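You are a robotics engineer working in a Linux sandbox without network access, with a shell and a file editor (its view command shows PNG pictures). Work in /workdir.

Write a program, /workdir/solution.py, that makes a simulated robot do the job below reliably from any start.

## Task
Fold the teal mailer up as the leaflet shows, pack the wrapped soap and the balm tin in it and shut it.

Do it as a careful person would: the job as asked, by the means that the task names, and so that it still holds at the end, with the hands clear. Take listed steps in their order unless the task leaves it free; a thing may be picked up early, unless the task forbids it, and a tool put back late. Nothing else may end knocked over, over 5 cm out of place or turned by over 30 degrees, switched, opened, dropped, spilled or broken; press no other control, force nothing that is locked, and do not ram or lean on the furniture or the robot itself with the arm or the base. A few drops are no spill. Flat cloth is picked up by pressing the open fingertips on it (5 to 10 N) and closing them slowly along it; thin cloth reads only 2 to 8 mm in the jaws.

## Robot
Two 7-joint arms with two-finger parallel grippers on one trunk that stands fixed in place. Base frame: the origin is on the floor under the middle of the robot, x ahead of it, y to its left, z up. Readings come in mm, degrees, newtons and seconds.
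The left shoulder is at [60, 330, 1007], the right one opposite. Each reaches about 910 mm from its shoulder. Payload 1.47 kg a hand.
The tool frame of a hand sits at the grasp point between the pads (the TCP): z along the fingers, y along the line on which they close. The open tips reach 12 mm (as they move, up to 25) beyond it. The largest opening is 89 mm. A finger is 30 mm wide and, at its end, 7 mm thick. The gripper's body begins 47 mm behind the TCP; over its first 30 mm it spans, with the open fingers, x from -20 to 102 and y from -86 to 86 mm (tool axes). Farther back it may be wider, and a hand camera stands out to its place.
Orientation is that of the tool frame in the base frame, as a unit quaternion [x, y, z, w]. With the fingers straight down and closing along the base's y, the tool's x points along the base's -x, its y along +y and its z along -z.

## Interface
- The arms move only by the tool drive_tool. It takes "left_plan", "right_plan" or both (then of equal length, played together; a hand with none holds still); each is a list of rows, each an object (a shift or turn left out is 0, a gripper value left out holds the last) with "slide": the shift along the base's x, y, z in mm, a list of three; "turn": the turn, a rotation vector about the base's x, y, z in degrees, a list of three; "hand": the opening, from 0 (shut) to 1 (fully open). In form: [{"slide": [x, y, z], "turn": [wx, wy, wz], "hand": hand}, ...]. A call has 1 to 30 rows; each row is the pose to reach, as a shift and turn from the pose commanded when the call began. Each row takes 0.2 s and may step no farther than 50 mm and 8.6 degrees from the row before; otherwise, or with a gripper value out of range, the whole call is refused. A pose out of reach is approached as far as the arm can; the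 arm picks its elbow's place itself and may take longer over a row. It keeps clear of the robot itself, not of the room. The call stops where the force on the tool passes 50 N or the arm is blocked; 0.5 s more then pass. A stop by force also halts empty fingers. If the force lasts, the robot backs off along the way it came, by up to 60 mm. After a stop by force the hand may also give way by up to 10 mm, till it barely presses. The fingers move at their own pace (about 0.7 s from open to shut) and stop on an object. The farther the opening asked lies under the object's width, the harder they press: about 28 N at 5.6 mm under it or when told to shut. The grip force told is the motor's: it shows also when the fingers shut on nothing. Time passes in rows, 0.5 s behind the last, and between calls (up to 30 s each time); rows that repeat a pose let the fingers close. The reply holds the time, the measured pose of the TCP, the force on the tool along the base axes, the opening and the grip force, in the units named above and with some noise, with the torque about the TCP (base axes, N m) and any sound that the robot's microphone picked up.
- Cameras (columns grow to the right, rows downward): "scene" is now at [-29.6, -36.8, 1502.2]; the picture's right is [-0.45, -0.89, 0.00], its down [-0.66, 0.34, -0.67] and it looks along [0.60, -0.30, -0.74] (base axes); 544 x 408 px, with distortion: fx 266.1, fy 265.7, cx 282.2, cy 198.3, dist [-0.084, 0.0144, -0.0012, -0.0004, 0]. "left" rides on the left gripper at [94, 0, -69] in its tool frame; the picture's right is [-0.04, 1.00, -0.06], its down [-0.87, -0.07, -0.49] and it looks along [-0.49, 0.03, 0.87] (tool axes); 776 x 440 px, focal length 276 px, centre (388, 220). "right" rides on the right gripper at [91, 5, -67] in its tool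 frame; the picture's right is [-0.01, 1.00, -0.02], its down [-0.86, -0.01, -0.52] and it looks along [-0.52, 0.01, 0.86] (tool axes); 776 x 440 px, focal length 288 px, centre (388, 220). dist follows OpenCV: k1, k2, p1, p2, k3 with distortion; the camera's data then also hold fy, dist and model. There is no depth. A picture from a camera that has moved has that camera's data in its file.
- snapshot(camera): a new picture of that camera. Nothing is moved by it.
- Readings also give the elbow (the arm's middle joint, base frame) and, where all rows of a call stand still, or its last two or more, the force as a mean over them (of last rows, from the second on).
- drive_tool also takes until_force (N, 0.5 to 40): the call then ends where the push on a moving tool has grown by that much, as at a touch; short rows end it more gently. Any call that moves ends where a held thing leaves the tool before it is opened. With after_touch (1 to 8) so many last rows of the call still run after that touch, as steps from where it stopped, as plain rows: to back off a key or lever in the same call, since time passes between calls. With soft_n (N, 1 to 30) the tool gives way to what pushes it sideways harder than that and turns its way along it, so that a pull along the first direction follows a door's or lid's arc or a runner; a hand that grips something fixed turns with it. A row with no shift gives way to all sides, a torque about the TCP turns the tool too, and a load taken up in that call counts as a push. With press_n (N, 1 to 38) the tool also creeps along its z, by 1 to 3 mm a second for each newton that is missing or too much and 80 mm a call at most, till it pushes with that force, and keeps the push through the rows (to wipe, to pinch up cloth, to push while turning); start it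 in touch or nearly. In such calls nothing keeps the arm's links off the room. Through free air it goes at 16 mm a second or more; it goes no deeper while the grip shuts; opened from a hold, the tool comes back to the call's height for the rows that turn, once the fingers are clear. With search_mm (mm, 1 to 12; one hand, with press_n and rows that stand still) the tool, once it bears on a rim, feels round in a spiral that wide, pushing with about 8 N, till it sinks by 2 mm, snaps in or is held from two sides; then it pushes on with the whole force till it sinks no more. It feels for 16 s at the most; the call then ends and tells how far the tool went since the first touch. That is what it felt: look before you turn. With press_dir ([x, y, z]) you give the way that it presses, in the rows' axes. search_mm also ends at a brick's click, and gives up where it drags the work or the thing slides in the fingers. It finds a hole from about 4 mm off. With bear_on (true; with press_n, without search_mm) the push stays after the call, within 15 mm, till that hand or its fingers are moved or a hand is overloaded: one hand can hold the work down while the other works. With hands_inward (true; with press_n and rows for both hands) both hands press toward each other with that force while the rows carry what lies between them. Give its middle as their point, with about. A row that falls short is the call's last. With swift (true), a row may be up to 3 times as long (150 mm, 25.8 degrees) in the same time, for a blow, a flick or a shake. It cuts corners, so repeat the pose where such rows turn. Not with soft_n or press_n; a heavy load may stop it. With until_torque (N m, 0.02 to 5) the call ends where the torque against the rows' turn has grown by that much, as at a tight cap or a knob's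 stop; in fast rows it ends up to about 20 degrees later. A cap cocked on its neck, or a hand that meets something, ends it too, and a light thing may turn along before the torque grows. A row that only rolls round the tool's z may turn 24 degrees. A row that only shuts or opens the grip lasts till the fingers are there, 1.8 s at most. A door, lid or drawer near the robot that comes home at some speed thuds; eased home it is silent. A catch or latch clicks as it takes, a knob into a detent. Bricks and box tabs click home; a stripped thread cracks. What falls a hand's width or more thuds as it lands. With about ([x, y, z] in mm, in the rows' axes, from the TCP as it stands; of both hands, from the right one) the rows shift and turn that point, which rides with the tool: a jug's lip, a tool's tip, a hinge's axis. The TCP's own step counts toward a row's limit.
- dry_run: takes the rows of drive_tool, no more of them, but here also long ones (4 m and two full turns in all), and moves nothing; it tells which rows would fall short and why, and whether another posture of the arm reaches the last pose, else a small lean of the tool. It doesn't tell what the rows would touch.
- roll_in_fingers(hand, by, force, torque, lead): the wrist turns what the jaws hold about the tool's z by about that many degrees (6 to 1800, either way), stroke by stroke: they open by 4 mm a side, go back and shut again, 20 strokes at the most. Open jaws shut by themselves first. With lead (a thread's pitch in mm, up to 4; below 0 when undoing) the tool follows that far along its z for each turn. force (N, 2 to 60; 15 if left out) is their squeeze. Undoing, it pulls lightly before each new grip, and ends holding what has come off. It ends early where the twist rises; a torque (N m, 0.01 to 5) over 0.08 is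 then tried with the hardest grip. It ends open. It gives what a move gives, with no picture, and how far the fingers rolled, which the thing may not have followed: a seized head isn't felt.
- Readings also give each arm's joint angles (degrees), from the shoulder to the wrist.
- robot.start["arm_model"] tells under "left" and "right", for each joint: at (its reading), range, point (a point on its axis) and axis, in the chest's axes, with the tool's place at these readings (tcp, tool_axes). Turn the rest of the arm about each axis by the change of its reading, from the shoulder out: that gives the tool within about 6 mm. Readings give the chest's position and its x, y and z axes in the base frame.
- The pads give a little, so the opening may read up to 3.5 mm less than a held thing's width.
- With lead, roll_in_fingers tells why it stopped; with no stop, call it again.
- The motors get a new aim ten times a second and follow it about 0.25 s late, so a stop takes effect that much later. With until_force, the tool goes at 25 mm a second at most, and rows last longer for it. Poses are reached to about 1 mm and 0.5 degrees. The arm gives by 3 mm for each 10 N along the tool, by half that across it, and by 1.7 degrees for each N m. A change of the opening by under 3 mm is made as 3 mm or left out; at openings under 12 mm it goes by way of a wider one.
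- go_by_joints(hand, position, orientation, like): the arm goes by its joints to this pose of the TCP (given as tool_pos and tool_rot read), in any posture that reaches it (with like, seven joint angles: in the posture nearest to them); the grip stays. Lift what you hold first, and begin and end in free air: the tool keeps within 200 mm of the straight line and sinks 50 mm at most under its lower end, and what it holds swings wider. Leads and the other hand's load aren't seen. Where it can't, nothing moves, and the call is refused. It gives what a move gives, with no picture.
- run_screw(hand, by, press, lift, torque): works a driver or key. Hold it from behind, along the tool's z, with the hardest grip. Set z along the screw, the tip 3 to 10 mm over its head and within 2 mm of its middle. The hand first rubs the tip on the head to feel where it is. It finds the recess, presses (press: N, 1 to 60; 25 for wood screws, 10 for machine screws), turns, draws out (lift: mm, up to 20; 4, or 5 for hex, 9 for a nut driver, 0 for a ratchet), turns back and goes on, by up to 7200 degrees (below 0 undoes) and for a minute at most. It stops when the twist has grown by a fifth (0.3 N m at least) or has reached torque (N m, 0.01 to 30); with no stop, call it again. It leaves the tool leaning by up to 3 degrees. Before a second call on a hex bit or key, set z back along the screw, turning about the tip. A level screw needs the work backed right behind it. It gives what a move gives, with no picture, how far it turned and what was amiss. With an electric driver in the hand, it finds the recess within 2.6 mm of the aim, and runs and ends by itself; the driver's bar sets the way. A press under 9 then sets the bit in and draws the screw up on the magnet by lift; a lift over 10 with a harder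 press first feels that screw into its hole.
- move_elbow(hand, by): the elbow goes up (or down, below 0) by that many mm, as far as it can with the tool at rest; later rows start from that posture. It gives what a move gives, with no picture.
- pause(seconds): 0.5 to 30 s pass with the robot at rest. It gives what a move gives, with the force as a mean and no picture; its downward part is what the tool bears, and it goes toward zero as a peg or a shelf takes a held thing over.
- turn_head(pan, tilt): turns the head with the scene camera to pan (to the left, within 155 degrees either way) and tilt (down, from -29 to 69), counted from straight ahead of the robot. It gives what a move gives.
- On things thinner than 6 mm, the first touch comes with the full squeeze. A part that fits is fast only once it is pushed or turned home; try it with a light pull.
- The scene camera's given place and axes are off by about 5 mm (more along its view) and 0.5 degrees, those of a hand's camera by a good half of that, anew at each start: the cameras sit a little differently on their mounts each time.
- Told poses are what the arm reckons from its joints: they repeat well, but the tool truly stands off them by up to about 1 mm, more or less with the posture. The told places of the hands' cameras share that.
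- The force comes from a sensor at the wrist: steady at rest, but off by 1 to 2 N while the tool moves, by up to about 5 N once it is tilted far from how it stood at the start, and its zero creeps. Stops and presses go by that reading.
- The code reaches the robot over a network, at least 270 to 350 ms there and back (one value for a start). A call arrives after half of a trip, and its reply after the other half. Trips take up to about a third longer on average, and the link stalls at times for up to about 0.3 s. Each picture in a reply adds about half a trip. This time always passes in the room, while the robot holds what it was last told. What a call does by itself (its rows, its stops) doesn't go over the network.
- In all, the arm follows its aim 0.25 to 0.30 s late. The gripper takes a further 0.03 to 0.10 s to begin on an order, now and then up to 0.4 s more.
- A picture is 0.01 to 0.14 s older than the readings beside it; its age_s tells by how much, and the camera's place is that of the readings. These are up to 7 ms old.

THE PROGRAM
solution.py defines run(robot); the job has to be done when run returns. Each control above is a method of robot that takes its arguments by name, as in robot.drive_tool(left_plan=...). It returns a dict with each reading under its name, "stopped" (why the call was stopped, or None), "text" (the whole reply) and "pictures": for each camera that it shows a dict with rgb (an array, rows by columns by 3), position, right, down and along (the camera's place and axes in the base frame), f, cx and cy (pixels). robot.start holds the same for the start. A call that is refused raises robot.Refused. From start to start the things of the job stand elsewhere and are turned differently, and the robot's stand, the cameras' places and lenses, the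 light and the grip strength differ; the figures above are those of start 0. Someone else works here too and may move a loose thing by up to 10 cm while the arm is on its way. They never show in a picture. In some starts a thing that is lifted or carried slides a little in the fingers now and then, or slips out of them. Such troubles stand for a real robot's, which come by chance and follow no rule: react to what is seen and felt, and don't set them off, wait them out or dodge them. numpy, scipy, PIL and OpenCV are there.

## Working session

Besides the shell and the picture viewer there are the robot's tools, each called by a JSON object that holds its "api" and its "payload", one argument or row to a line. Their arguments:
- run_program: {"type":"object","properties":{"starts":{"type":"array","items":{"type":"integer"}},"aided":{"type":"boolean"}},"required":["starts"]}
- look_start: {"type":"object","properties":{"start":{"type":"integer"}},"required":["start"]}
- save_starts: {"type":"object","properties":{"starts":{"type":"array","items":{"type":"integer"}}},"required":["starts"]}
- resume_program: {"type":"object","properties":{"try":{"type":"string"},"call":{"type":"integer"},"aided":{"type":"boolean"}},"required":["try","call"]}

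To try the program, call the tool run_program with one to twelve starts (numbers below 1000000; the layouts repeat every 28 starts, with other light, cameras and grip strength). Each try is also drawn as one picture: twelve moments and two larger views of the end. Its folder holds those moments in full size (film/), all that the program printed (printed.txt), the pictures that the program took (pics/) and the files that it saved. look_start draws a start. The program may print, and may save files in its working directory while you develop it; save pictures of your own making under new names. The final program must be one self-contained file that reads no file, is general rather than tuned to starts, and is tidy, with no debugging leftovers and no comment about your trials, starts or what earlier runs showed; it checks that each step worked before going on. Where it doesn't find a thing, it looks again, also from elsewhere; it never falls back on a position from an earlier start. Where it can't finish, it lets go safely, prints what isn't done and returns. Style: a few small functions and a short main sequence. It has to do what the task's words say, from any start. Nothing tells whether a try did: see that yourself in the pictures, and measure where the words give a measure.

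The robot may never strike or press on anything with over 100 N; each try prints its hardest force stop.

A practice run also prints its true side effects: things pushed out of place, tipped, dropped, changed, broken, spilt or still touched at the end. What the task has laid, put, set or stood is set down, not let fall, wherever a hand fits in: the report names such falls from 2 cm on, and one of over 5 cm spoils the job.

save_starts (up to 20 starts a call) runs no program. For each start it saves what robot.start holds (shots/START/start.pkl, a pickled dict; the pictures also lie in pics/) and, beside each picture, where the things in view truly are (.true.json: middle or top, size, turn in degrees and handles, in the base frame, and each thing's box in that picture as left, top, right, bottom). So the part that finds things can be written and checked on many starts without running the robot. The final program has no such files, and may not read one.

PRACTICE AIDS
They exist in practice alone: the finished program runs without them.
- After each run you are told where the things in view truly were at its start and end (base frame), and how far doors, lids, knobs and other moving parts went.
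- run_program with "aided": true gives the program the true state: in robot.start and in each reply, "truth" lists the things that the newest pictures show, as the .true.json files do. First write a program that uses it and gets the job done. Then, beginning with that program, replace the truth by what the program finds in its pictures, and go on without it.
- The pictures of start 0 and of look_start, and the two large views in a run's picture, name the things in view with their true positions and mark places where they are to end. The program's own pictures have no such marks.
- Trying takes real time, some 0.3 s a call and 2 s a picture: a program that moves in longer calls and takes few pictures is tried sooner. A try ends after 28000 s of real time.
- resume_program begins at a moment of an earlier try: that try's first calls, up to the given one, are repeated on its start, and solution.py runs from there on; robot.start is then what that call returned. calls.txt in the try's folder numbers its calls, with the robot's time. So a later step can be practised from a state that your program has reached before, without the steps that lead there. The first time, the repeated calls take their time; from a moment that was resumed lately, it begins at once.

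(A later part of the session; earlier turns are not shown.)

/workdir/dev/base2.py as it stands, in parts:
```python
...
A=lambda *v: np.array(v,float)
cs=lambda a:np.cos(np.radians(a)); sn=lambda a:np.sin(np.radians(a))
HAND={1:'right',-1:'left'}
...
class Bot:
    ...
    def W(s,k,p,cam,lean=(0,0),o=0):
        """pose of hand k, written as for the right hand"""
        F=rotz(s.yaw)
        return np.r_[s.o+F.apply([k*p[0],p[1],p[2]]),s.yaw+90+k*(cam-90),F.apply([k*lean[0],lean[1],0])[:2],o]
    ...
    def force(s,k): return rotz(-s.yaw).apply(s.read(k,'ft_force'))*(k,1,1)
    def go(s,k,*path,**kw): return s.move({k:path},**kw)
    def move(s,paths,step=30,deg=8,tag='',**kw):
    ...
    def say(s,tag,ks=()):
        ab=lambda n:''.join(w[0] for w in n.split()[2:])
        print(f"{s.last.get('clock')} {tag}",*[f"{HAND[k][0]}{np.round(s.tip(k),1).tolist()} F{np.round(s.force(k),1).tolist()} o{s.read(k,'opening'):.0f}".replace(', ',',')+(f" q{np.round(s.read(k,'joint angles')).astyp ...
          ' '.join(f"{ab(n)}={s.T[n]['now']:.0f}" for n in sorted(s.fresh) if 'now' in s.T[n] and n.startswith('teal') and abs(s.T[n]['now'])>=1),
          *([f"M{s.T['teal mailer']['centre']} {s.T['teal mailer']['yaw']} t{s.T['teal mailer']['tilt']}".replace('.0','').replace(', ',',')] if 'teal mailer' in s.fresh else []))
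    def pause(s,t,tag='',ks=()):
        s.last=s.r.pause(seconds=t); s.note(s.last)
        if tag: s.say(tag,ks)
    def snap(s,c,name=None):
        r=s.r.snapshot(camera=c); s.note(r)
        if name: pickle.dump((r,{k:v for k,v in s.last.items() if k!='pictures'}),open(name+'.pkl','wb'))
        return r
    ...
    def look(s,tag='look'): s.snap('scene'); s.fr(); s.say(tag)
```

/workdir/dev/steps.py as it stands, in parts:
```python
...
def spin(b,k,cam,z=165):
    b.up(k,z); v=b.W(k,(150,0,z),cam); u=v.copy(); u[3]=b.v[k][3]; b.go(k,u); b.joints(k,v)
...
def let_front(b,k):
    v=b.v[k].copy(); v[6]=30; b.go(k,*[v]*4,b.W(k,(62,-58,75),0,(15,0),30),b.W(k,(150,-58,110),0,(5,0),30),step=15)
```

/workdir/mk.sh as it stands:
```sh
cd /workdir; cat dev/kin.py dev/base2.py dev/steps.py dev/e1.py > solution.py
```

View /workdir/runs/052_start16/film.png

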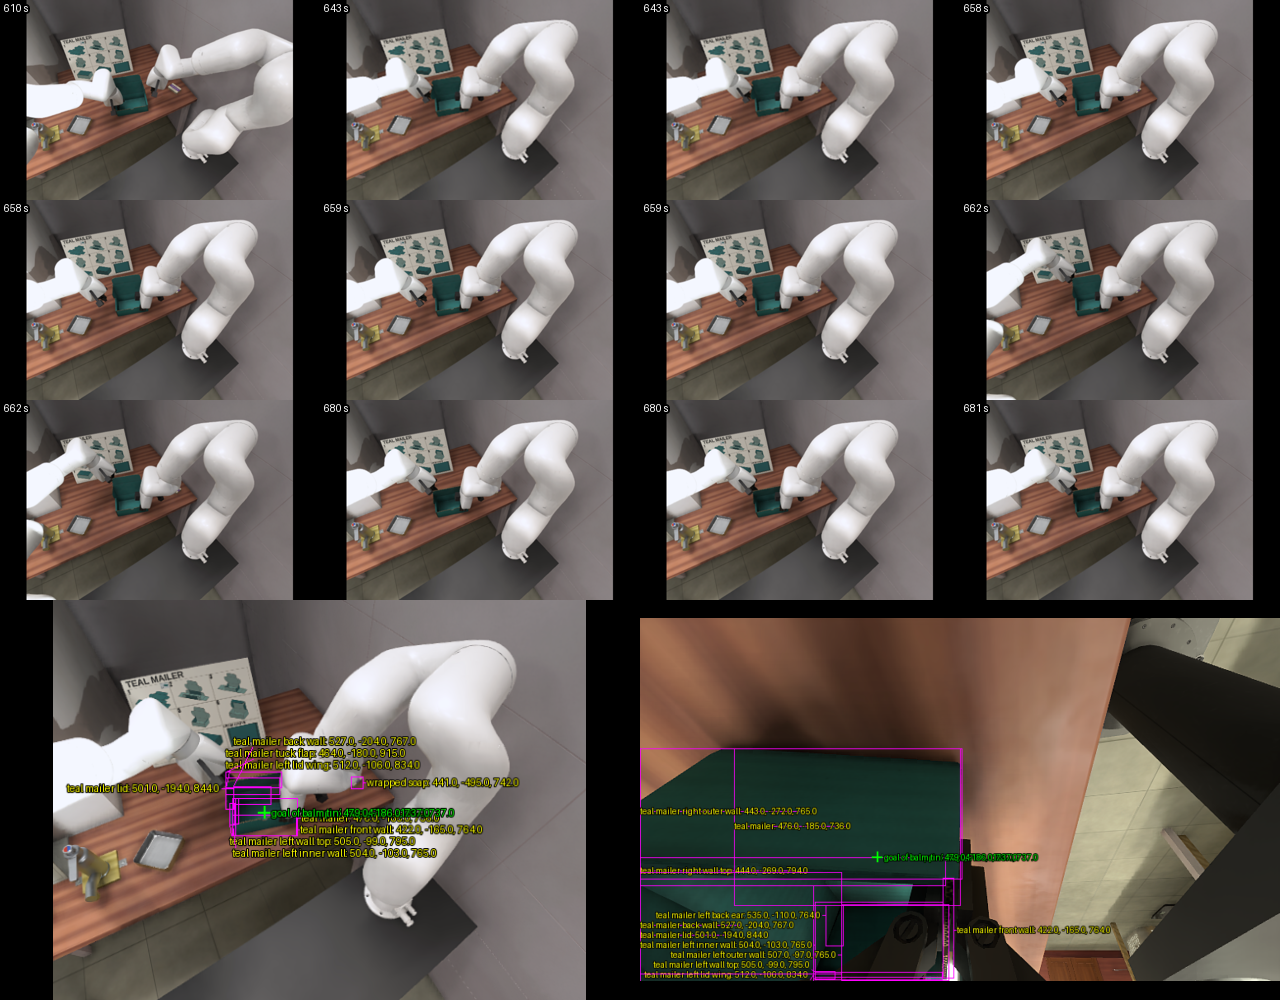

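```bash
cd /workdir && cat >> dev/steps.py <<'E'
def wing_pose(b,k,a,s=68,o=0,x=82,w=33):
    return b.W(k,(x,56.5-s*sn(a)-w*cs(a),60+s*cs(a)-w*sn(a)),270,(0,-a),o)
E
cat > dev/e1.py <<'E'
def run(robot):
    b=Bot(robot); b.look(); b.v[1][6]=0
    let_front(b,1); spin(b,1,270,150); b.look()
    both=lambda *L,**kw:b.move({k:[wing_pose(b,k,*p) for p in L] for k in HAND},**kw)
    b.verbose=True
    both((6,115,30,130),(6,115,30,87),tag='above')
    both((5,68,30,87),step=8,tag='at')
    both(*[(5,68,0,87)]*4,tag='pinch')
    both((5,68,0,81),step=2,tag='in')
    for a in (10,15,20,30,40,45):
        both((a,68,0,81),step=3,tag=f'a{a}'); b.snap('scene'); b.say('')
    b.snap('left'); b.snap('right')
E
sh mk.sh
```

```text
(no output)
```

{"api": "resume_program", "payload": {
  "try": "051_start16",
  "call": 309,
  "aided": true
}}

```text
start 16: the program ran to its end; ended at 695 s after 24 calls; force stops 0; side effects: gift box right dust is still touched; gift box left dust is still touched; picture: runs/053_start16/film.png
truly, at the start (base frame, mm): teal mailer middle [493.0, -183.0, 734.0], turned -96.0 degrees; wrapped soap middle [441.0, -495.0, 742.0], turned 11.0 degrees; teal mailer inside top [497.0, -184.0, 736.0], turned -96.0 degrees; balm tin middle [528.0, -449.0, 742.0], turned -9.0 degrees; teal mailer left front ear middle [422.0, -60.0, 734.0], turned to -0.0 degrees (shut 90.0, open 0.0); teal mailer left outer wall middle [507.0, -61.0, 734.0], turned to -0.0 degrees (shut 90.0, open 0.0); teal mailer left wall top middle [510.0, -28.0, 734.0], turned to 0.0 degrees (shut 90.0, open 0.0); teal mailer left inner wall middle [514.0, 4.0, 734.0], turned to 0.0 degrees (shut 90.0, open 0.0); teal mailer front wall middle [408.0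, -174.0, 734.0], turned to 0.0 degrees (shut 90.0, open 0.0); teal mailer left back ear middle [590.0, -78.0, 734.0], turned to 0.0 degrees (shut 90.0, open 0.0); teal mailer back wall middle [579.0, -193.0, 734.0], turned to -0.0 degrees (shut 90.0, open 0.0); scrap tin middle [518.0, 116.0, 746.0], turned -140.0 degrees; teal mailer right inner wall middle [473.0, -370.0, 734.0], turned to 0.0 degrees (shut 90.0, open 0.0); teal mailer right front ear middle [396.0, -288.0, 734.0], turned to -0.0 degrees (shut 90.0, open 0.0); teal mailer left lid wing middle [675.0, -99.0, 734.0], turned to 0.0 degrees (shut 90.0, open 0.0); teal mailer right outer wall middle [480.0, -305.0, 734.0], turned to -0.0 degrees (shut 90.0, open 0.0)
truly, at the end (base frame, mm): teal mailer middle [481.0, -195.0, 737.0], turned -110.0 degrees; wrapped soap middle [441.0, -495.0, 742.0], turned 11.0 degrees; teal mailer inside top [484.0, -196.0, 739.0], turned -110.0 degrees; balm tin middle [528.0, -449.0, 742.0], turned -9.0 degrees; teal mailer left lid wing middle [510.0, -115.0, 819.0], turned to 87.4 degrees (shut 90.0, open 0.0); teal mailer right lid wing middle [455.0, -269.0, 824.0], turned to 93.1 degrees (shut 90.0, open 0.0); teal mailer left wall top middle [511.0, -108.0, 793.0], turned to 91.3 degrees (shut 90.0, open 0.0); teal mailer right wall top middle [451.0, -278.0, 799.0], turned to 89.4 degrees (shut 90.0, open 0.0); teal mailer right front ear middle [421.0, -268.0, 768.0], turned to 89.5 degrees (shut 90.0, open 0.0); teal mailer left front ear middle [481.0, -99.0, 763.0], turned to 89.5 degrees (shut 90.0, open 0.0); teal mailer right inner wall middle [452.0, -275.0, 770.0], turned to 89.9 degrees (shut 90.0, open 0.0); teal mailer left inner wall middle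 [510.0, -113.0, 764.0], turned to 88.0 degrees (shut 90.0, open 0.0); teal mailer right outer wall middle [450.0, -282.0, 770.0], turned to 89.5 degrees (shut 90.0, open 0.0); teal mailer left outer wall middle [512.0, -106.0, 764.0], turned to 89.5 degrees (shut 90.0, open 0.0); teal mailer lid middle [498.0, -198.0, 836.0], turned to 42.3 degrees (shut 90.0, open 0.0); teal mailer tuck flap middle [446.0, -177.0, 894.0], turned to 0.5 degrees (shut 90.0, open 0.0)
truly, parts that move: teal mailer left front ear turns from 90 (shut) to 0 (open) degrees: -0 at the start, -0 to 89.5 on the way, 89.5 at the end; teal mailer left outer wall turns from 90 (shut) to 0 (open) degrees: -0 at the start, -0 to 89.5 on the way, 89.5 at the end; teal mailer left wall top turns from 90 (shut) to 0 (open) degrees: 0 at the start, 0 to 91.3 on the way, 91.3 at the end; teal mailer left inner wall turns from 90 (shut) to 0 (open) degrees: 0 at the start, 0 to 88 on the way, 88 at the end; teal mailer front wall turns from 90 (shut) to 0 (open) degrees: 0 at the start, 0 to 90 on the way, 90 at the end; teal mailer left back ear turns from 90 (shut) to 0 (open) degrees: 0 at the start, 0 to 89.5 on the way, 89.5 at the end; teal mailer back wall turns from 90 (shut) to 0 (open) degrees: -0 at the start, -0 to 91.3 on the way, 91.3 at the end; teal mailer right inner wall turns from 90 (shut) to 0 (open) degrees: 0 at the start, 0 to 89.9 on the way, 89.9 at the end
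 l[81.2,16.0,124.3] F[-6.9,0.6,0.3] o3 q[43,35,3,84,-4,56,-156] lbe=90 lfe=90 liw=88 llw=86 low=90 lwt=91 l=4 riw=90 rlw=92 row=90 rwt=89 M[479,-195,735] -109 t0
681.9 in r[82.9,17.5,125.8] F[2.3,0.4,-0.3] o3 q[8,-8,1,142,-4,42,-146] l[81.2,18.0,124.5] F[2.0,0.3,0.8] o3 q[43,35,2,83,-4,57,-155] lbe=90 lfe=90 liw=88 llw=88 low=90 lwt=91 l=3 riw=90 rlw=93 row=90 rwt=89 M[481,-194,734] -109 t0
683.3 a10 r[82.8,12.4,122.1] F[3.2,0.2,0.6] o3 q[8,-11,3,147,-9,36,-140] l[80.9,11.8,121.2] F[2.3,0.9,0.5] o3 q[44,31,2,92,-7,48,-152] lbe=90 lfe=90 liw=88 llw=87 low=90 lwt=91 l=8 riw=90 rlw=93 row=90 rwt=89 M[481,-194,735] -109 t0
683.3  lbe=90 lfe=90 liw=88 llw=87 low=90 lwt=91 l=8 riw=90 rlw=93 row=90 rwt=89 M[481,-194,735] -109 t0
685.2 a15 r[82.5,7.1,117.8] F[4.0,0.3,0.5] o3 q[6,-14,6,152,-15,30,-134] l[80.8,6.8,117.1] F[2.5,0.6,1.0] o3 q[46,27,0,100,-10,39,-148] lbe=90 lfe=90 liw=88 llw=88 low=90 lwt=91 l=12 riw=90 rlw=93 row=90 rwt=89 M[481,-194,735] -109 t0
685.2  lbe=90 lfe=90 liw=88 llw=88 low=90 lwt=91 l=12 riw=90 rlw=93 row=90 rwt=89 M[481,-194,735] -109 t0
687.1 a20 r[82.8,2.0,113.5] F[3.6,0.2,0.5] o3 q[4,-16,9,157,-22,24,-126] l[81.0,2.1,113.0] F[2.3,1.0,1.2] o3 q[49,25,-2,107,-15,30,-143] lbe=90 lfe=90 liw=88 llw=87 low=90 lwt=91 l=17 riw=90 rlw=93 row=90 rwt=89 M[482,-194,735] -109 t1
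687.1  fw=90 lbe=90 lfe=90 liw=88 llw=87 low=90 lwt=91 l=17 riw=90 rlw=93 row=90 rwt=89 M[482,-194,735] -109 t1
689.4 a30 r[82.8,-5.9,103.0] F[3.5,-0.1,0.6] o3 q[-12,-19,25,163,-45,13,-102] l[80.8,-6.0,103.3] F[2.6,1.8,1.3] o3 q[59,23,-13,117,-31,15,-126] fw=90 lbe=90 lfe=90 liw=88 llw=88 low=90 lwt=91 l=27 riw=90 rlw=93 row=90 rwt=89 M[482,-194,736] -109 t1
689.4  fw=90 lbe=90 lfe=90 liw=88 llw=88 low=90 lwt=91 l=27 riw=90 rlw=93 row=90 rwt=89 M[482,-194,736] -109 t1
691.8 a40 r[82.9,-12.8,91.4] F[3.6,-0.8,0.3] o3 q[-38,-25,53,163,-79,4,-63] l[80.6,-12.1,91.4] F[1.7,0.5,2.1] o3 q[84,29,-43,122,-51,-1,-99] fw=90 lbe=90 lfe=90 liw=88 llw=88 low=90 lwt=91 l=37 riw=90 rlw=93 row=90 rwt=89 M[481,-195,737] -110 t1
691.8  fw=90 lbe=90 lfe=90 liw=88 llw=88 low=90 lwt=91 l=37 riw=90 rlw=93 row=90 rwt=89 M[481,-195,736] -110 t1
693.8 a45 r[83.1,-15.6,85.3] F[3.4,-1.0,0.9] o3 q[-41,-25,60,161,-99,9,-38] l[80.5,-15.0,85.1] F[1.5,0.9,2.6] o3 q[100,42,-62,125,-51,-13,-88] fw=90 lbe=90 lfe=90 liw=88 llw=88 low=90 lwt=91 l=42 riw=90 rlw=93 row=90 rwt=89 M[480,-195,737] -110 t2
693.8  fw=90 lbe=90 lfe=90 liw=88 llw=88 low=90 lwt=91 l=42 riw=90 rlw=93 row=90 rwt=89 M[481,-195,737] -110 t2
```

```bash
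cd /workdir && tail -3 runs/053_start16/calls.txt
cat >> dev/steps.py <<'E'
def on_tuck(a,t,r,off=1.5):
    return A(56.5-108.7*sn(a)-r*sn(a+t)+off*cs(a+t),60.3+108.7*cs(a)+r*cs(a+t)+off*sn(a+t))
E
cat > dev/e1.py <<'E'
def run(robot):
    b=Bot(robot); b.look(); b.v[1][6]=0; b.v[-1][6]=0; b.o[2]=733
    both=lambda *L,**kw:b.move({k:[wing_pose(b,k,*p) for p in L] for k in HAND},**kw)
    b.verbose=True
    b.pause(3)
    b.move({k:[np.r_[b.v[k][:6],30]]*4 for k in HAND},tag='open')
    both((45,110,30,84),tag='out',step=10)
    both((45,110,30,150),tag='side',step=15)
    b.move({k:[b.W(k,(150,-20,170),270,(0,0),30)] for k in HAND},tag='upright'); b.look(); b.o[2]=733
    Q=lambda y,z:b.W(1,(20,y,z),270,(8,0),0)
    b.go(1,b.W(1,(150,20,225),270,(8,0),0),Q(*on_tuck(15,0,53)))
    for a in range(25,86,10):
        b.go(1,*[Q(*on_tuck(x,0,53)) for x in (a-8,a-6,a-4,a-2,a)],tag=f'a{a}')
        if b.force(1)[2]>8: break
    b.snap('left'); b.snap('right'); b.look()
E
sh mk.sh
```

```text
331 694.1 s snapshot
332 694.5 s snapshot
333 695.0 s snapshot
```

{"api": "resume_program", "payload": {
  "try": "053_start16",
  "call": 331,
  "aided": true
}}

```text
start 16: the program ran to its end; ended at 724 s after 18 calls; force stops 0; side effects: none; picture: runs/054_start16/film.png
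truly, at the start (base frame, mm): teal mailer middle [493.0, -183.0, 734.0], turned -96.0 degrees; wrapped soap middle [441.0, -495.0, 742.0], turned 11.0 degrees; teal mailer inside top [497.0, -184.0, 736.0], turned -96.0 degrees; balm tin middle [528.0, -449.0, 742.0], turned -9.0 degrees; teal mailer left front ear middle [422.0, -60.0, 734.0], turned to -0.0 degrees (shut 90.0, open 0.0); teal mailer left outer wall middle [507.0, -61.0, 734.0], turned to -0.0 degrees (shut 90.0, open 0.0); teal mailer left wall top middle [510.0, -28.0, 734.0], turned to 0.0 degrees (shut 90.0, open 0.0); teal mailer left inner wall middle [514.0, 4.0, 734.0], turned to 0.0 degrees (shut 90.0, open 0.0); teal mailer front wall middle [408.0, -174.0, 734.0], turned to 0.0 degrees (shut 90.0, open 0.0); teal mailer left back ear middle [590.0, -78.0, 734.0], turned to 0.0 degrees (shut 90.0, open 0.0); teal mailer back wall middle [579.0, -193.0, 734.0], turned to -0.0 degrees (shut 90.0, open 0.0); scrap tin middle [518.0, 116.0, 746.0], turned -140.0 degrees; teal mailer right inner wall middle [473.0, -370.0, 734.0], turned to 0.0 degrees (shut 90.0, open 0.0); teal mailer right front ear middle [396.0, -288.0, 734.0], turned to -0.0 degrees (shut 90.0, open 0.0); teal mailer left lid wing middle [675.0, -99.0, 734.0], turned to 0.0 degrees (shut 90.0, open 0.0); teal mailer right outer wall middle [480.0, -305.0, 734.0], turned to -0.0 degrees (shut 90.0, open 0.0)
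truly, at the end (base frame, mm): teal mailer middle [479.0, -194.0, 734.0], turned -110.0 degrees; wrapped soap middle [441.0, -495.0, 742.0], turned 11.0 degrees; teal mailer inside top [483.0, -195.0, 736.0], turned -110.0 degrees; balm tin middle [528.0, -449.0, 742.0], turned -9.0 degrees; teal mailer front wall middle [426.0, -174.0, 764.0], turned to 90.0 degrees (shut 90.0, open 0.0); teal mailer left lid wing middle [523.0, -117.0, 837.0], turned to 77.7 degrees (shut 90.0, open 0.0); teal mailer tuck flap middle [470.0, -190.0, 907.0], turned to 39.9 degrees (shut 90.0, open 0.0); teal mailer right wall top middle [448.0, -278.0, 793.0], turned to 90.9 degrees (shut 90.0, open 0.0); teal mailer right lid wing middle [463.0, -280.0, 837.0], turned to 77.0 degrees (shut 90.0, open 0.0); teal mailer right inner wall middle [449.0, -275.0, 764.0], turned to 88.4 degrees (shut 90.0, open 0.0); teal mailer lid middle [511.0, -205.0, 844.0], turned to 21.2 degrees (shut 90.0, open 0.0); teal mailer right outer wall middle [447.0, -281.0, 764.0], turned to 89.5 degrees (shut 90.0, open 0.0); teal mailer left wall top middle [510.0, -109.0, 793.0], turned to 91.4 degrees (shut 90.0, open 0.0); teal mailer left inner wall middle [509.0, -112.0, 764.0], turned to 87.9 degrees (shut 90.0, open 0.0); teal mailer left outer wall middle [511.0, -106.0, 764.0], turned to 89.5 degrees (shut 90.0, open 0.0); teal mailer back wall middle [531.0, -213.0, 764.0], turned to 91.0 degrees (shut 90.0, open 0.0)
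truly, parts that move: teal mailer left front ear turns from 90 (shut) to 0 (open) degrees: -0 at the start, -0 to 89.5 on the way, 89.5 at the end; teal mailer left outer wall turns from 90 (shut) to 0 (open) degrees: -0 at the start, -0 to 89.5 on the way, 89.5 at the end; teal mailer left wall top turns from 90 (shut) to 0 (open) degrees: 0 at the start, 0 to 91.4 on the way, 91.4 at the end; teal mailer left inner wall turns from 90 (shut) to 0 (open) degrees: 0 at the start, 0 to 88 on the way, 87.9 at the end; teal mailer front wall turns from 90 (shut) to 0 (open) degrees: 0 at the start, 0 to 90 on the way, 90 at the end; teal mailer left back ear turns from 90 (shut) to 0 (open) degrees: 0 at the start, 0 to 89.5 on the way, 89.5 at the end; teal mailer back wall turns from 90 (shut) to 0 (open) degrees: -0 at the start, -0 to 91.2 on the way, 91 at the end; teal mailer right inner wall turns from 90 (shut) to 0 (open) degrees: 0 at the start, 0 to 89.9 on the way, 88.4 at the end
 l[84.8,-17.4,84.2] F[-0.5,0.5,0.2] o30 q[100,42,-62,125,-51,-14,-88] fw=90 lbe=90 lfe=90 liw=88 llw=80 low=90 lwt=91 l=20 riw=90 rlw=79 row=90 rwt=89 M[479,-194,734] -110 t0
702.2 out r[83.3,-44.0,114.4] F[0.6,-0.3,-0.1] o30 q[-22,-36,42,171,-73,6,-67] l[83.9,-45.0,113.0] F[-0.8,0.1,0.2] o30 q[108,33,-66,129,-53,-6,-89] fw=90 lbe=90 lfe=90 liw=88 llw=80 low=90 lwt=91 l=20 riw=90 rlw=79 row=90 rwt=89 M[479,-194,734] -110 t0
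704.3 side r[149.5,-44.1,114.6] F[0.6,0.1,-0.4] o30 q[-24,-39,25,174,-106,0,-52] l[149.5,-44.5,113.8] F[-0.3,0.4,0.2] o30 q[109,37,-76,136,-55,-18,-90] fw=90 lbe=90 lfe=90 liw=88 llw=80 low=90 lwt=91 l=20 riw=90 rlw=79 row=90 rwt=89 M[479,-194,734] -110 t0
707.2 upright r[149.3,-19.9,169.7] F[0.6,0.0,-0.4] o30 q[-114,-36,90,117,-140,-69,-21] l[150.7,-20.4,168.4] F[-0.2,0.3,0.4] o30 q[48,25,-10,91,5,64,-164] fw=90 lbe=90 lfe=90 liw=88 llw=80 low=90 lwt=91 l=20 riw=90 rlw=79 row=90 rwt=89 M[479,-194,734] -110 t0
707.2 look fw=90 lbe=90 lfe=90 liw=88 llw=80 low=90 lwt=91 l=20 riw=90 rlw=79 row=90 rwt=89 M[479,-194,734] -110 t0
711.9 a25 r[19.1,-11.0,207.3] F[1.1,-0.4,0.4] o0 q[-113,-40,96,102,-131,-78,-8] bw=91 fw=90 lbe=90 lfe=90 liw=88 llw=79 low=90 lwt=91 l=25 riw=90 rlw=79 rwt=89 M[479,-194,734] -110 t0
713.7 a35 r[18.8,-35.0,195.3] F[1.1,0.8,5.0] o0 q[-106,-38,93,109,-132,-74,-8] fw=90 lbe=90 lfe=90 liw=88 llw=79 low=90 lwt=91 l=26 riw=89 rlw=79 row=90 rwt=92 tf=20 M[479,-194,736] -110 t2
715.6 a45 r[18.8,-56.9,177.3] F[0.7,0.1,3.6] o0 q[-100,-37,91,115,-132,-71,-8] fw=90 lbe=90 lfe=90 liw=88 llw=79 low=90 lwt=91 l=26 riw=89 rlw=78 row=90 rwt=92 tf=44 M[479,-193,740] -110 t6
717.4 a55 r[18.8,-74.9,156.3] F[1.4,-0.0,5.2] o0 q[-95,-37,90,120,-131,-67,-8] fw=90 lbe=90 lfe=90 liw=88 llw=78 low=90 lwt=91 l=26 riw=88 rlw=78 row=90 rwt=92 tf=72 M[478,-193,746] -110 t12
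719.2 a65 r[19.2,-89.8,129.3] F[0.5,-0.0,-0.2] o0 q[-93,-36,91,126,-129,-62,-10] fw=90 lbe=90 lfe=90 liw=88 llw=78 low=90 lwt=91 l=21 riw=88 rlw=77 row=90 rwt=91 tf=40 M[479,-194,734] -110 t0
721.1 a75 r[19.4,-99.2,103.5] F[0.6,0.1,0.0] o0 q[-93,-36,94,129,-126,-59,-12] fw=90 lbe=90 lfe=90 liw=88 llw=78 low=90 lwt=91 l=21 riw=88 rlw=77 row=90 rwt=91 tf=40 M[479,-194,734] -110 t0
722.9 a85 r[19.3,-104.9,75.9] F[0.7,0.1,0.0] o0 q[-95,-37,98,132,-123,-55,-15] bw=91 fw=90 lfe=90 liw=88 llw=78 low=90 lwt=91 l=21 riw=88 rlw=77 row=90 rwt=91 tf=40 M[479,-194,734] -110 t0
722.9 look bw=91 fw=90 liw=88 llw=78 low=90 lwt=91 l=21 riw=88 rlw=77 row=90 rwt=91 tf=40 M[479,-194,734] -110 t0
```

```bash
cd /workdir
cat >> dev/steps.py <<'E'
def tuck_bend(b,k):
    P=lambda a,t,r,o,x=15:b.W(k,(x,*on_tuck(a,t,r,0)),0,(0,-(a+t)),o)
    b.go(k,P(4,0,14,40,130),P(4,0,14,40),step=20); b.go(k,*[P(4,0,14,0)]*4,tag='pinch')
    b.go(k,P(0,18,14,0),P(-4,36,14,0),deg=3,tag='tilt'); b.pause(3); b.snap('scene'); b.say('')
    b.go(k,P(0,18,14,0),*[P(0,18,14,30)]*3,P(0,18,68,30),tag='off'); b.snap('scene'); b.say('')
    Q=lambda y,z:b.W(k,(15,y,z),-45,(0,0),30)
    b.go(k,Q(39,232)); b.go(k,Q(38,216),step=2,tag='on edge')
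    for t0 in (30,50,70): b.go(k,*[Q(*on_tuck(0,t,53,0)) for t in range(t0,t0+21,4)],tag=f't{t0+20}')
    for t0 in (90,105,120): b.go(k,*[Q(*on_tuck(0,t,30)-(26,0)) for t in range(t0+3,t0+16,3)],tag=f't{t0+15}')
    b.pause(5,'held',[k])
    b.go(k,*[Q(*on_tuck(0,t,32)-(26,0)) for t in range(120,59,-15)],b.W(k,(130,0,200),0,(10,0),0),tag='rel')
def drag(b):
    def P(k,a,x,s=76,L=20):
        w=15+7*cs(a)
        return b.W(k,(x+15*cs(L),56.5-s*sn(a)-w*cs(a),60+s*cs(a)-w*sn(a)-15*sn(L)),0,(L,0),0)
    both=lambda *L,**kw:b.move({k:[P(k,*p) for p in L] for k in HAND},**kw)
    both((3,115),(3,95),tag='beside'); both((3,79),step=2,tag='in')
    for a in (15,25,35,45,55,65,71): both(*[(x,79,76-min(x,30)/10) for x in (a-6,a-3,a)],step=3,tag=f'a{a}'); b.snap('scene'); b.say('')
    b.pause(5)
    both((65,79,73),(55,79,73),(55,110,73),step=5,tag='rel')
E
cat > dev/e1.py <<'E'
def run(robot):
    b=Bot(robot); b.look(); b.v[1][6]=0
    let_front(b,1); b.look(); b.go(1,b.W(1,(150,0,185),0,(0,0),40))
    b.verbose=True
    tuck_bend(b,1); b.look()
    spin(b,-1,0,140); b.verbose=False
    drag(b); b.look()
E
sh mk.sh
```

```text
(no output)
```

{"api": "resume_program", "payload": {
  "try": "051_start16",
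  "call": 309,
  "aided": true
}}

```text
start 16: the program ran to its end; ended at 747 s after 44 calls; force stops 0; side effects: none; picture: runs/055_start16/film.png
truly, at the start (base frame, mm): teal mailer middle [493.0, -183.0, 734.0], turned -96.0 degrees; wrapped soap middle [441.0, -495.0, 742.0], turned 11.0 degrees; teal mailer inside top [497.0, -184.0, 736.0], turned -96.0 degrees; balm tin middle [528.0, -449.0, 742.0], turned -9.0 degrees; teal mailer left front ear middle [422.0, -60.0, 734.0], turned to -0.0 degrees (shut 90.0, open 0.0); teal mailer left outer wall middle [507.0, -61.0, 734.0], turned to -0.0 degrees (shut 90.0, open 0.0); teal mailer left wall top middle [510.0, -28.0, 734.0], turned to 0.0 degrees (shut 90.0, open 0.0); teal mailer left inner wall middle [514.0, 4.0, 734.0], turned to 0.0 degrees (shut 90.0, open 0.0); teal mailer front wall middle [408.0, -174.0, 734.0], turned to 0.0 degrees (shut 90.0, open 0.0); teal mailer left back ear middle [590.0, -78.0, 734.0], turned to 0.0 degrees (shut 90.0, open 0.0); teal mailer back wall middle [579.0, -193.0, 734.0], turned to -0.0 degrees (shut 90.0, open 0.0); scrap tin middle [518.0, 116.0, 746.0], turned -140.0 degrees; teal mailer right inner wall middle [473.0, -370.0, 734.0], turned to 0.0 degrees (shut 90.0, open 0.0); teal mailer right front ear middle [396.0, -288.0, 734.0], turned to -0.0 degrees (shut 90.0, open 0.0); teal mailer left lid wing middle [675.0, -99.0, 734.0], turned to 0.0 degrees (shut 90.0, open 0.0); teal mailer right outer wall middle [480.0, -305.0, 734.0], turned to -0.0 degrees (shut 90.0, open 0.0)
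truly, at the end (base frame, mm): teal mailer middle [508.0, -193.0, 734.0], turned -115.0 degrees; wrapped soap middle [441.0, -495.0, 742.0], turned 11.0 degrees; teal mailer inside top [512.0, -194.0, 736.0], turned -115.0 degrees; balm tin middle [528.0, -449.0, 742.0], turned -9.0 degrees; teal mailer left lid wing middle [572.0, -127.0, 847.0], turned to 79.4 degrees (shut 90.0, open 0.0); teal mailer right lid wing middle [498.0, -283.0, 847.0], turned to 79.2 degrees (shut 90.0, open 0.0); teal mailer right wall top middle [470.0, -274.0, 793.0], turned to 89.4 degrees (shut 90.0, open 0.0); teal mailer left wall top middle [547.0, -111.0, 793.0], turned to 91.3 degrees (shut 90.0, open 0.0); teal mailer right outer wall middle [468.0, -277.0, 764.0], turned to 89.5 degrees (shut 90.0, open 0.0); teal mailer left outer wall middle [548.0, -108.0, 764.0], turned to 89.5 degrees (shut 90.0, open 0.0); teal mailer right inner wall middle [472.0, -271.0, 764.0], turned to 90.0 degrees (shut 90.0, open 0.0); teal mailer left inner wall middle [545.0, -115.0, 764.0], turned to 88.0 degrees (shut 90.0, open 0.0); teal mailer left front ear middle [518.0, -98.0, 762.0], turned to 89.5 degrees (shut 90.0, open 0.0); teal mailer left back ear middle [575.0, -124.0, 762.0], turned to 89.5 degrees (shut 90.0, open 0.0); teal mailer lid middle [554.0, -214.0, 848.0], turned to 4.6 degrees (shut 90.0, open 0.0); teal mailer front wall middle [457.0, -169.0, 764.0], turned to 90.0 degrees (shut 90.0, open 0.0)
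truly, parts that move: teal mailer left front ear turns from 90 (shut) to 0 (open) degrees: -0 at the start, -0 to 89.5 on the way, 89.5 at the end; teal mailer left outer wall turns from 90 (shut) to 0 (open) degrees: -0 at the start, -0 to 89.5 on the way, 89.5 at the end; teal mailer left wall top turns from 90 (shut) to 0 (open) degrees: 0 at the start, 0 to 91.3 on the way, 91.3 at the end; teal mailer left inner wall turns from 90 (shut) to 0 (open) degrees: 0 at the start, 0 to 88 on the way, 88 at the end; teal mailer front wall turns from 90 (shut) to 0 (open) degrees: 0 at the start, 0 to 90 on the way, 90 at the end; teal mailer left back ear turns from 90 (shut) to 0 (open) degrees: 0 at the start, 0 to 89.5 on the way, 89.5 at the end; teal mailer back wall turns from 90 (shut) to 0 (open) degrees: -0 at the start, -0 to 91.2 on the way, 90.9 at the end; teal mailer right inner wall turns from 90 (shut) to 0 (open) degrees: 0 at the start, 0 to 90 on the way, 90 at the end
] o0 l[93.6,29.9,128.9] F[1.9,0.3,0.3] o0 lbe=90 lfe=90 liw=88 llw=102 low=90 lwt=91 l=4 riw=90 rlw=102 row=90 rwt=89 M[514,-195,734] -115 t0
722.2 a15 r[94.5,16.5,120.9] F[1.7,0.2,-0.2] o0 l[92.9,16.0,121.3] F[0.6,0.5,0.6] o0 lbe=90 lfe=90 liw=88 llw=99 low=90 lwt=91 l=7 riw=90 rlw=101 row=90 rwt=89 M[510,-194,734] -115 t0
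722.2  lbe=90 lfe=90 liw=88 llw=98 low=90 lwt=91 l=7 riw=90 rlw=101 row=90 rwt=89 M[510,-194,734] -115 t0
724.7 a25 r[94.7,6.1,112.4] F[1.3,-0.1,0.3] o0 l[92.4,5.7,112.2] F[0.8,0.4,0.9] o0 lbe=90 lfe=90 liw=88 llw=97 low=90 lwt=91 l=6 riw=90 rlw=98 row=90 rwt=89 M[506,-192,734] -115 t0
724.7  lbe=90 lfe=90 liw=88 llw=97 low=90 lwt=91 l=6 riw=90 rlw=98 row=90 rwt=89 M[506,-192,734] -115 t0
727.1 a35 r[93.9,-2.7,102.4] F[1.0,0.4,-0.3] o0 l[93.1,-2.6,103.0] F[0.2,0.6,0.4] o0 lbe=90 lfe=90 liw=88 llw=95 low=90 lwt=91 l=6 riw=90 rlw=97 row=90 rwt=89 M[505,-191,734] -115 t0
727.1  lbe=90 lfe=90 liw=88 llw=95 low=90 lwt=91 l=6 riw=90 rlw=97 row=90 rwt=89 M[505,-191,734] -115 t0
729.6 a45 r[94.0,-8.9,92.2] F[1.0,0.4,0.3] o0 l[93.2,-9.8,92.0] F[-0.0,0.7,0.4] o0 lbe=90 lfe=90 liw=88 llw=94 low=90 lwt=91 l=6 riw=90 rlw=96 row=90 rwt=89 M[504,-191,734] -115 t0
729.6  lbe=90 lfe=90 liw=88 llw=94 low=90 lwt=91 l=6 riw=90 rlw=96 row=90 rwt=89 M[504,-191,734] -115 t0
732.1 a55 r[94.4,-14.2,81.1] F[0.6,-0.1,0.0] o0 l[93.0,-14.5,80.6] F[-0.4,0.6,0.4] o0 fw=90 lbe=90 lfe=90 liw=88 llw=86 low=90 lwt=91 l=5 riw=90 rlw=82 row=90 rwt=89 M[505,-191,734] -115 t0
732.1  fw=90 lbe=90 lfe=90 liw=88 llw=86 low=90 lwt=91 l=5 riw=90 rlw=82 row=90 rwt=89 M[505,-191,734] -115 t0
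734.6 a65 r[94.1,-16.9,70.0] F[0.6,0.1,0.0] o0 l[93.3,-17.8,69.5] F[-0.2,0.3,0.8] o0 fw=90 lbe=90 lfe=90 liw=88 llw=80 low=90 lwt=91 l=5 riw=90 rlw=79 row=90 rwt=89 M[505,-191,734] -115 t0
734.6  fw=90 lbe=90 lfe=90 liw=88 llw=80 low=90 lwt=91 l=5 riw=90 rlw=79 row=90 rwt=89 M[505,-191,734] -115 t0
736.9 a71 r[94.1,-17.9,62.4] F[0.4,0.1,0.1] o0 l[92.6,-18.7,61.8] F[-0.2,0.3,0.6] o0 fw=90 lbe=90 lfe=90 liw=88 llw=79 low=90 lwt=91 l=5 riw=90 rlw=79 row=90 rwt=89 M[505,-191,734] -115 t0
736.9  fw=90 lbe=90 lfe=90 liw=88 llw=79 low=90 lwt=91 l=5 riw=90 rlw=79 row=90 rwt=89 M[505,-191,734] -115 t0
746.6 rel r[125.6,-13.7,81.7] F[0.4,0.2,-0.1] o0 l[124.0,-14.4,81.5] F[-0.4,0.2,0.3] o0 fw=90 lbe=90 lfe=90 liw=88 llw=79 low=90 lwt=91 l=5 riw=90 rlw=79 row=90 rwt=89 M[508,-193,734] -115 t0
746.6 look fw=90 lbe=90 lfe=90 liw=88 llw=79 low=90 lwt=91 l=5 riw=90 rlw=79 row=90 rwt=89 M[508,-193,734] -115 t0
```

```bash
cd /workdir && cat > pp.sh <<'E'
# print a run's log without the settled wall angles
sed -E 's/ (bw|fw|lbe|lfe|liw|low|lwt|rbe|rfe|riw|row|rwt)=(88|89|90|91)//g' runs/$1_*/printed.txt
E
sh pp.sh 055 | head -22; grep -n "" runs/055_start16/calls.txt | sed -n '310,335p' | cut -d: -f2 | tr '\n' ';'
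```

```text
658.4 look llw=79 l=4 rlw=79 M[479,-188,734] -112 t0
662.8 look llw=79 l=4 rlw=72 M[478,-189,734] -112 t0
670.4 pinch r[16.4,48.5,182.6] F[0.5,-0.1,-0.4] o3 q[1,-1,13,124,-2,54,128] llw=79 l=4 rlw=72 M[479,-189,735] -112 t0
673.2 tilt r[16.1,56.1,180.2] F[0.5,-0.2,0.7] o3 q[-3,-12,21,143,-36,27,160] llw=79 l=15 rlw=72 tf=12 M[522,-206,737] -112 t3
677.0  llw=79 l=15 rlw=72 tf=12 M[522,-206,737] -112 t3
680.1 off r[16.0,35.0,233.9] F[0.5,-0.2,-0.3] o30 q[3,-14,16,132,-10,48,136] llw=79 l=5 rlw=72 tf=1 M[504,-199,734] -113 t0
680.1  llw=79 l=5 rlw=72 tf=1 M[504,-199,734] -113 t0
685.6 on edge r[15.7,39.4,220.6] F[1.4,-0.4,6.8] o30 q[-1,-2,15,118,0,64,171] llw=79 l=5 rlw=72 tf=1 M[504,-199,734] -113 t0
687.6 t50 r[16.8,16.5,206.2] F[2.4,-1.0,6.0] o31 q[-1,-5,16,123,2,62,172] llw=79 l=17 rlw=72 tf=6 M[512,-196,734] -115 t0
689.6 t70 r[16.0,7.1,187.3] F[1.0,-0.1,-0.2] o30 q[0,-5,16,126,2,59,172] llw=79 l=4 rlw=72 M[514,-194,734] -116 t0
691.7 t90 r[16.2,3.8,168.8] F[0.4,0.3,-0.1] o30 q[0,-4,16,128,2,56,172] llw=79 l=4 rlw=72 M[514,-194,734] -116 t0
693.5 t105 r[16.4,1.2,162.3] F[0.6,0.3,0.0] o30 q[0,-4,16,130,2,54,173] llw=79 l=4 rlw=72 M[514,-194,734] -116 t0
695.4 t120 r[16.6,4.0,155.7] F[0.5,0.2,-0.2] o30 q[0,-3,16,130,1,53,173] llw=79 l=4 rlw=72 M[514,-194,734] -116 t0
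697.2 t135 r[16.4,8.2,149.0] F[0.4,0.1,0.0] o30 q[0,-2,16,130,1,52,173] llw=79 l=4 rlw=72 M[514,-194,734] -116 t0
703.0 held r[16.4,8.1,149.2] F[0.4,0.1,-0.3] o30 q[0,-2,16,130,1,52,173] llw=79 l=4 rlw=72 M[514,-194,734] -116 t0
706.4 rel r[131.0,-0.4,200.0] F[0.4,-0.1,-0.4] o0 q[0,-22,-2,141,11,58,104] llw=79 l=4 rlw=72 M[514,-194,734] -116 t0
706.4 look llw=79 l=4 rlw=72 M[514,-194,734] -116 t0
joints -1 [38.0, 39.0, -2.0, 72.0, 1.0, 68.0, 100.0] 0.0 [39.0, 40.0, -4.0, 72.0, 3.0, 68.0, 99.0] None
717.5 beside r[110.6,30.7,129.4] F[0.8,0.0,-0.1] o0 l[108.7,29.8,129.0] F[-0.1,0.4,0.6] o0 llw=79 l=4 rlw=72 M[514,-194,734] -116 t0
719.9 in r[94.9,30.9,129.5] F[2.8,0.0,0.2] o0 l[93.6,29.9,128.9] F[1.9,0.3,0.3] o0 llw=102 l=4 rlw=102 M[514,-195,734] -115 t0
722.2 a15 r[94.5,16.5,120.9] F[1.7,0.2,-0.2] o0 l[92.9,16.0,121.3] F[0.6,0.5,0.6] o0 llw=99 l=7 rlw=101 M[510,-194,734] -115 t0
722.2  llw=98 l=7 rlw=101 M[510,-194,734] -115 t0
310 658.9 s snapshot;311 662.8 s drive_tool;312 663.1 s snapshot;313 664.9 s drive_tool;314 668.4 s drive_tool;315 670.4 s drive_tool;316 673.2 s drive_tool;317 677.0 s pause;318 677.3 s snapshot;319 680.1 s drive_tool;320 680.4 s snapshot;321 682.9 s drive_tool;322 685.6 s drive_tool;323 687.6 s drive_tool;324 689.6 s drive_tool;325 691.7 s drive_tool;326 693.5 s drive_tool;327 695.4 s drive_tool;328 697.2 s drive_tool;329 703.0 s pause;330 706.4 s drive_tool;331 706.7 s snapshot;332 708.1 s drive_tool;333 709.6 s drive_tool;334 715.5 s go_by_joints;335 717.5 s drive_tool;
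```

View /workdir/runs/055_start16/film.png

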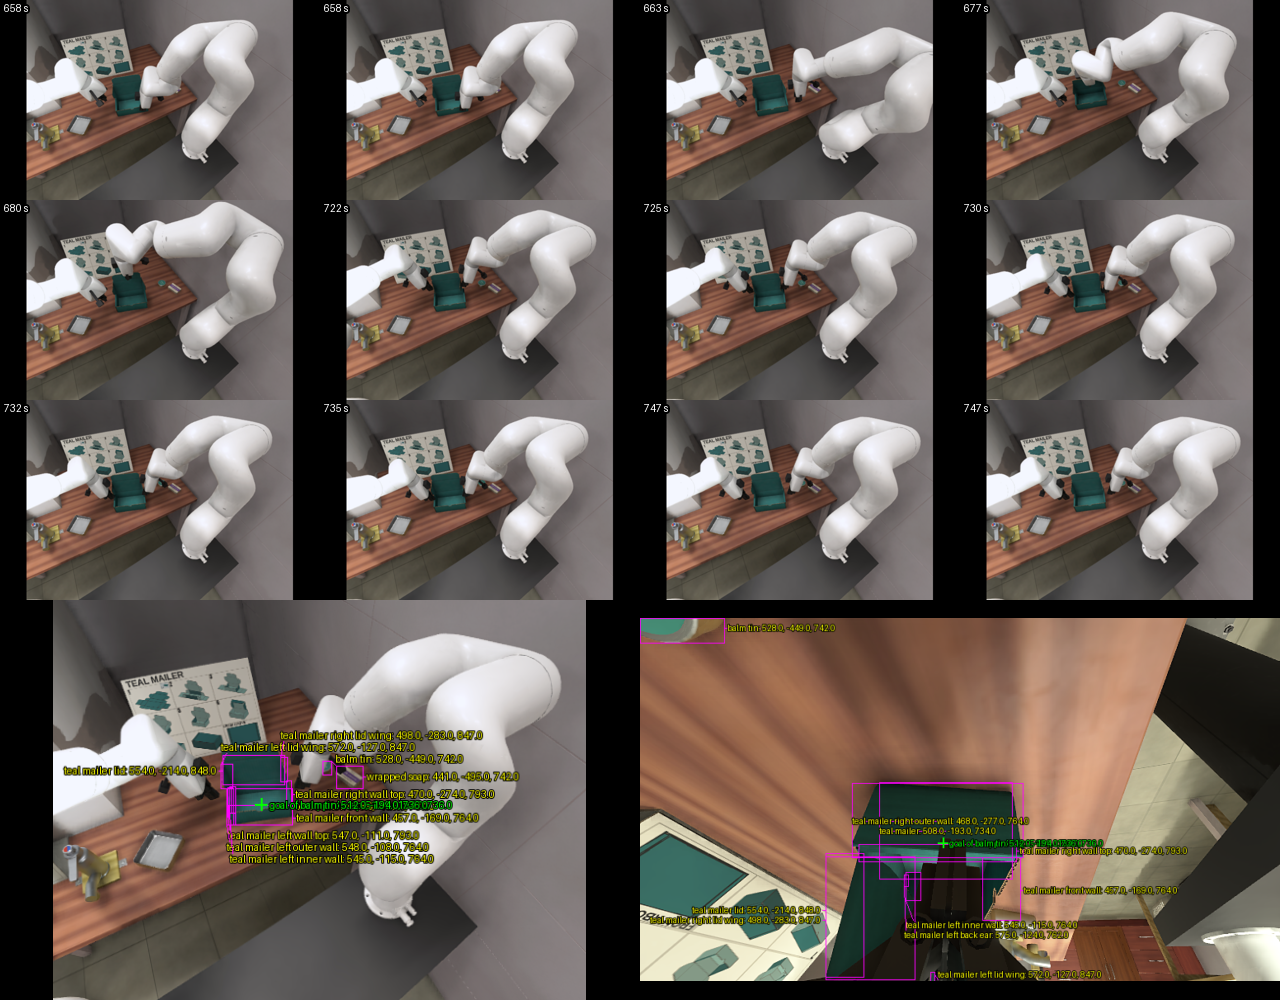

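```bash
cd /workdir
cat >> dev/steps.py <<'E'
def drag(b):
    def P(k,a,x,s=85,L=15,w=4):
        return b.W(k,(x+15*cs(L),56.5-s*sn(a)-w-2,60+s*cs(a)-15*sn(L)),-8,(L,0),0)
    both=lambda *L,**kw:b.move({k:[P(k,*p) for p in L] for k in HAND},**kw)
    both((3,115),(3,92),tag='beside'); both((3,82.5),step=2,tag='in')
    def rel(a0,aa,**kw):
        mid=(b.cmd[-1][0]-b.cmd[1][0])/2
        b.move({k:[b.v[k]+P(k,a,83)-P(k,a0,83) for a in aa] for k in HAND},press_n=10,hands_inward=True,about=mid.tolist(),**kw)
    rel(3,[3]*4,tag='squeeze')
    a0=10
    for a in (20,30,40,55,72): rel(a0,np.linspace(a0,a,6)[1:],tag=f'a{a}'); b.snap('scene'); b.say(''); a0=a
    b.pause(5)
    b.move({k:[b.v[k]+P(k,0,110)-P(k,0,83) for a in (0,)] for k in HAND},step=3,tag='rel')
E
cat > dev/e1.py <<'E'
def run(robot):
    b=Bot(robot); b.look()
    drag(b); b.look()
E
sh mk.sh
```

```text
(no output)
```

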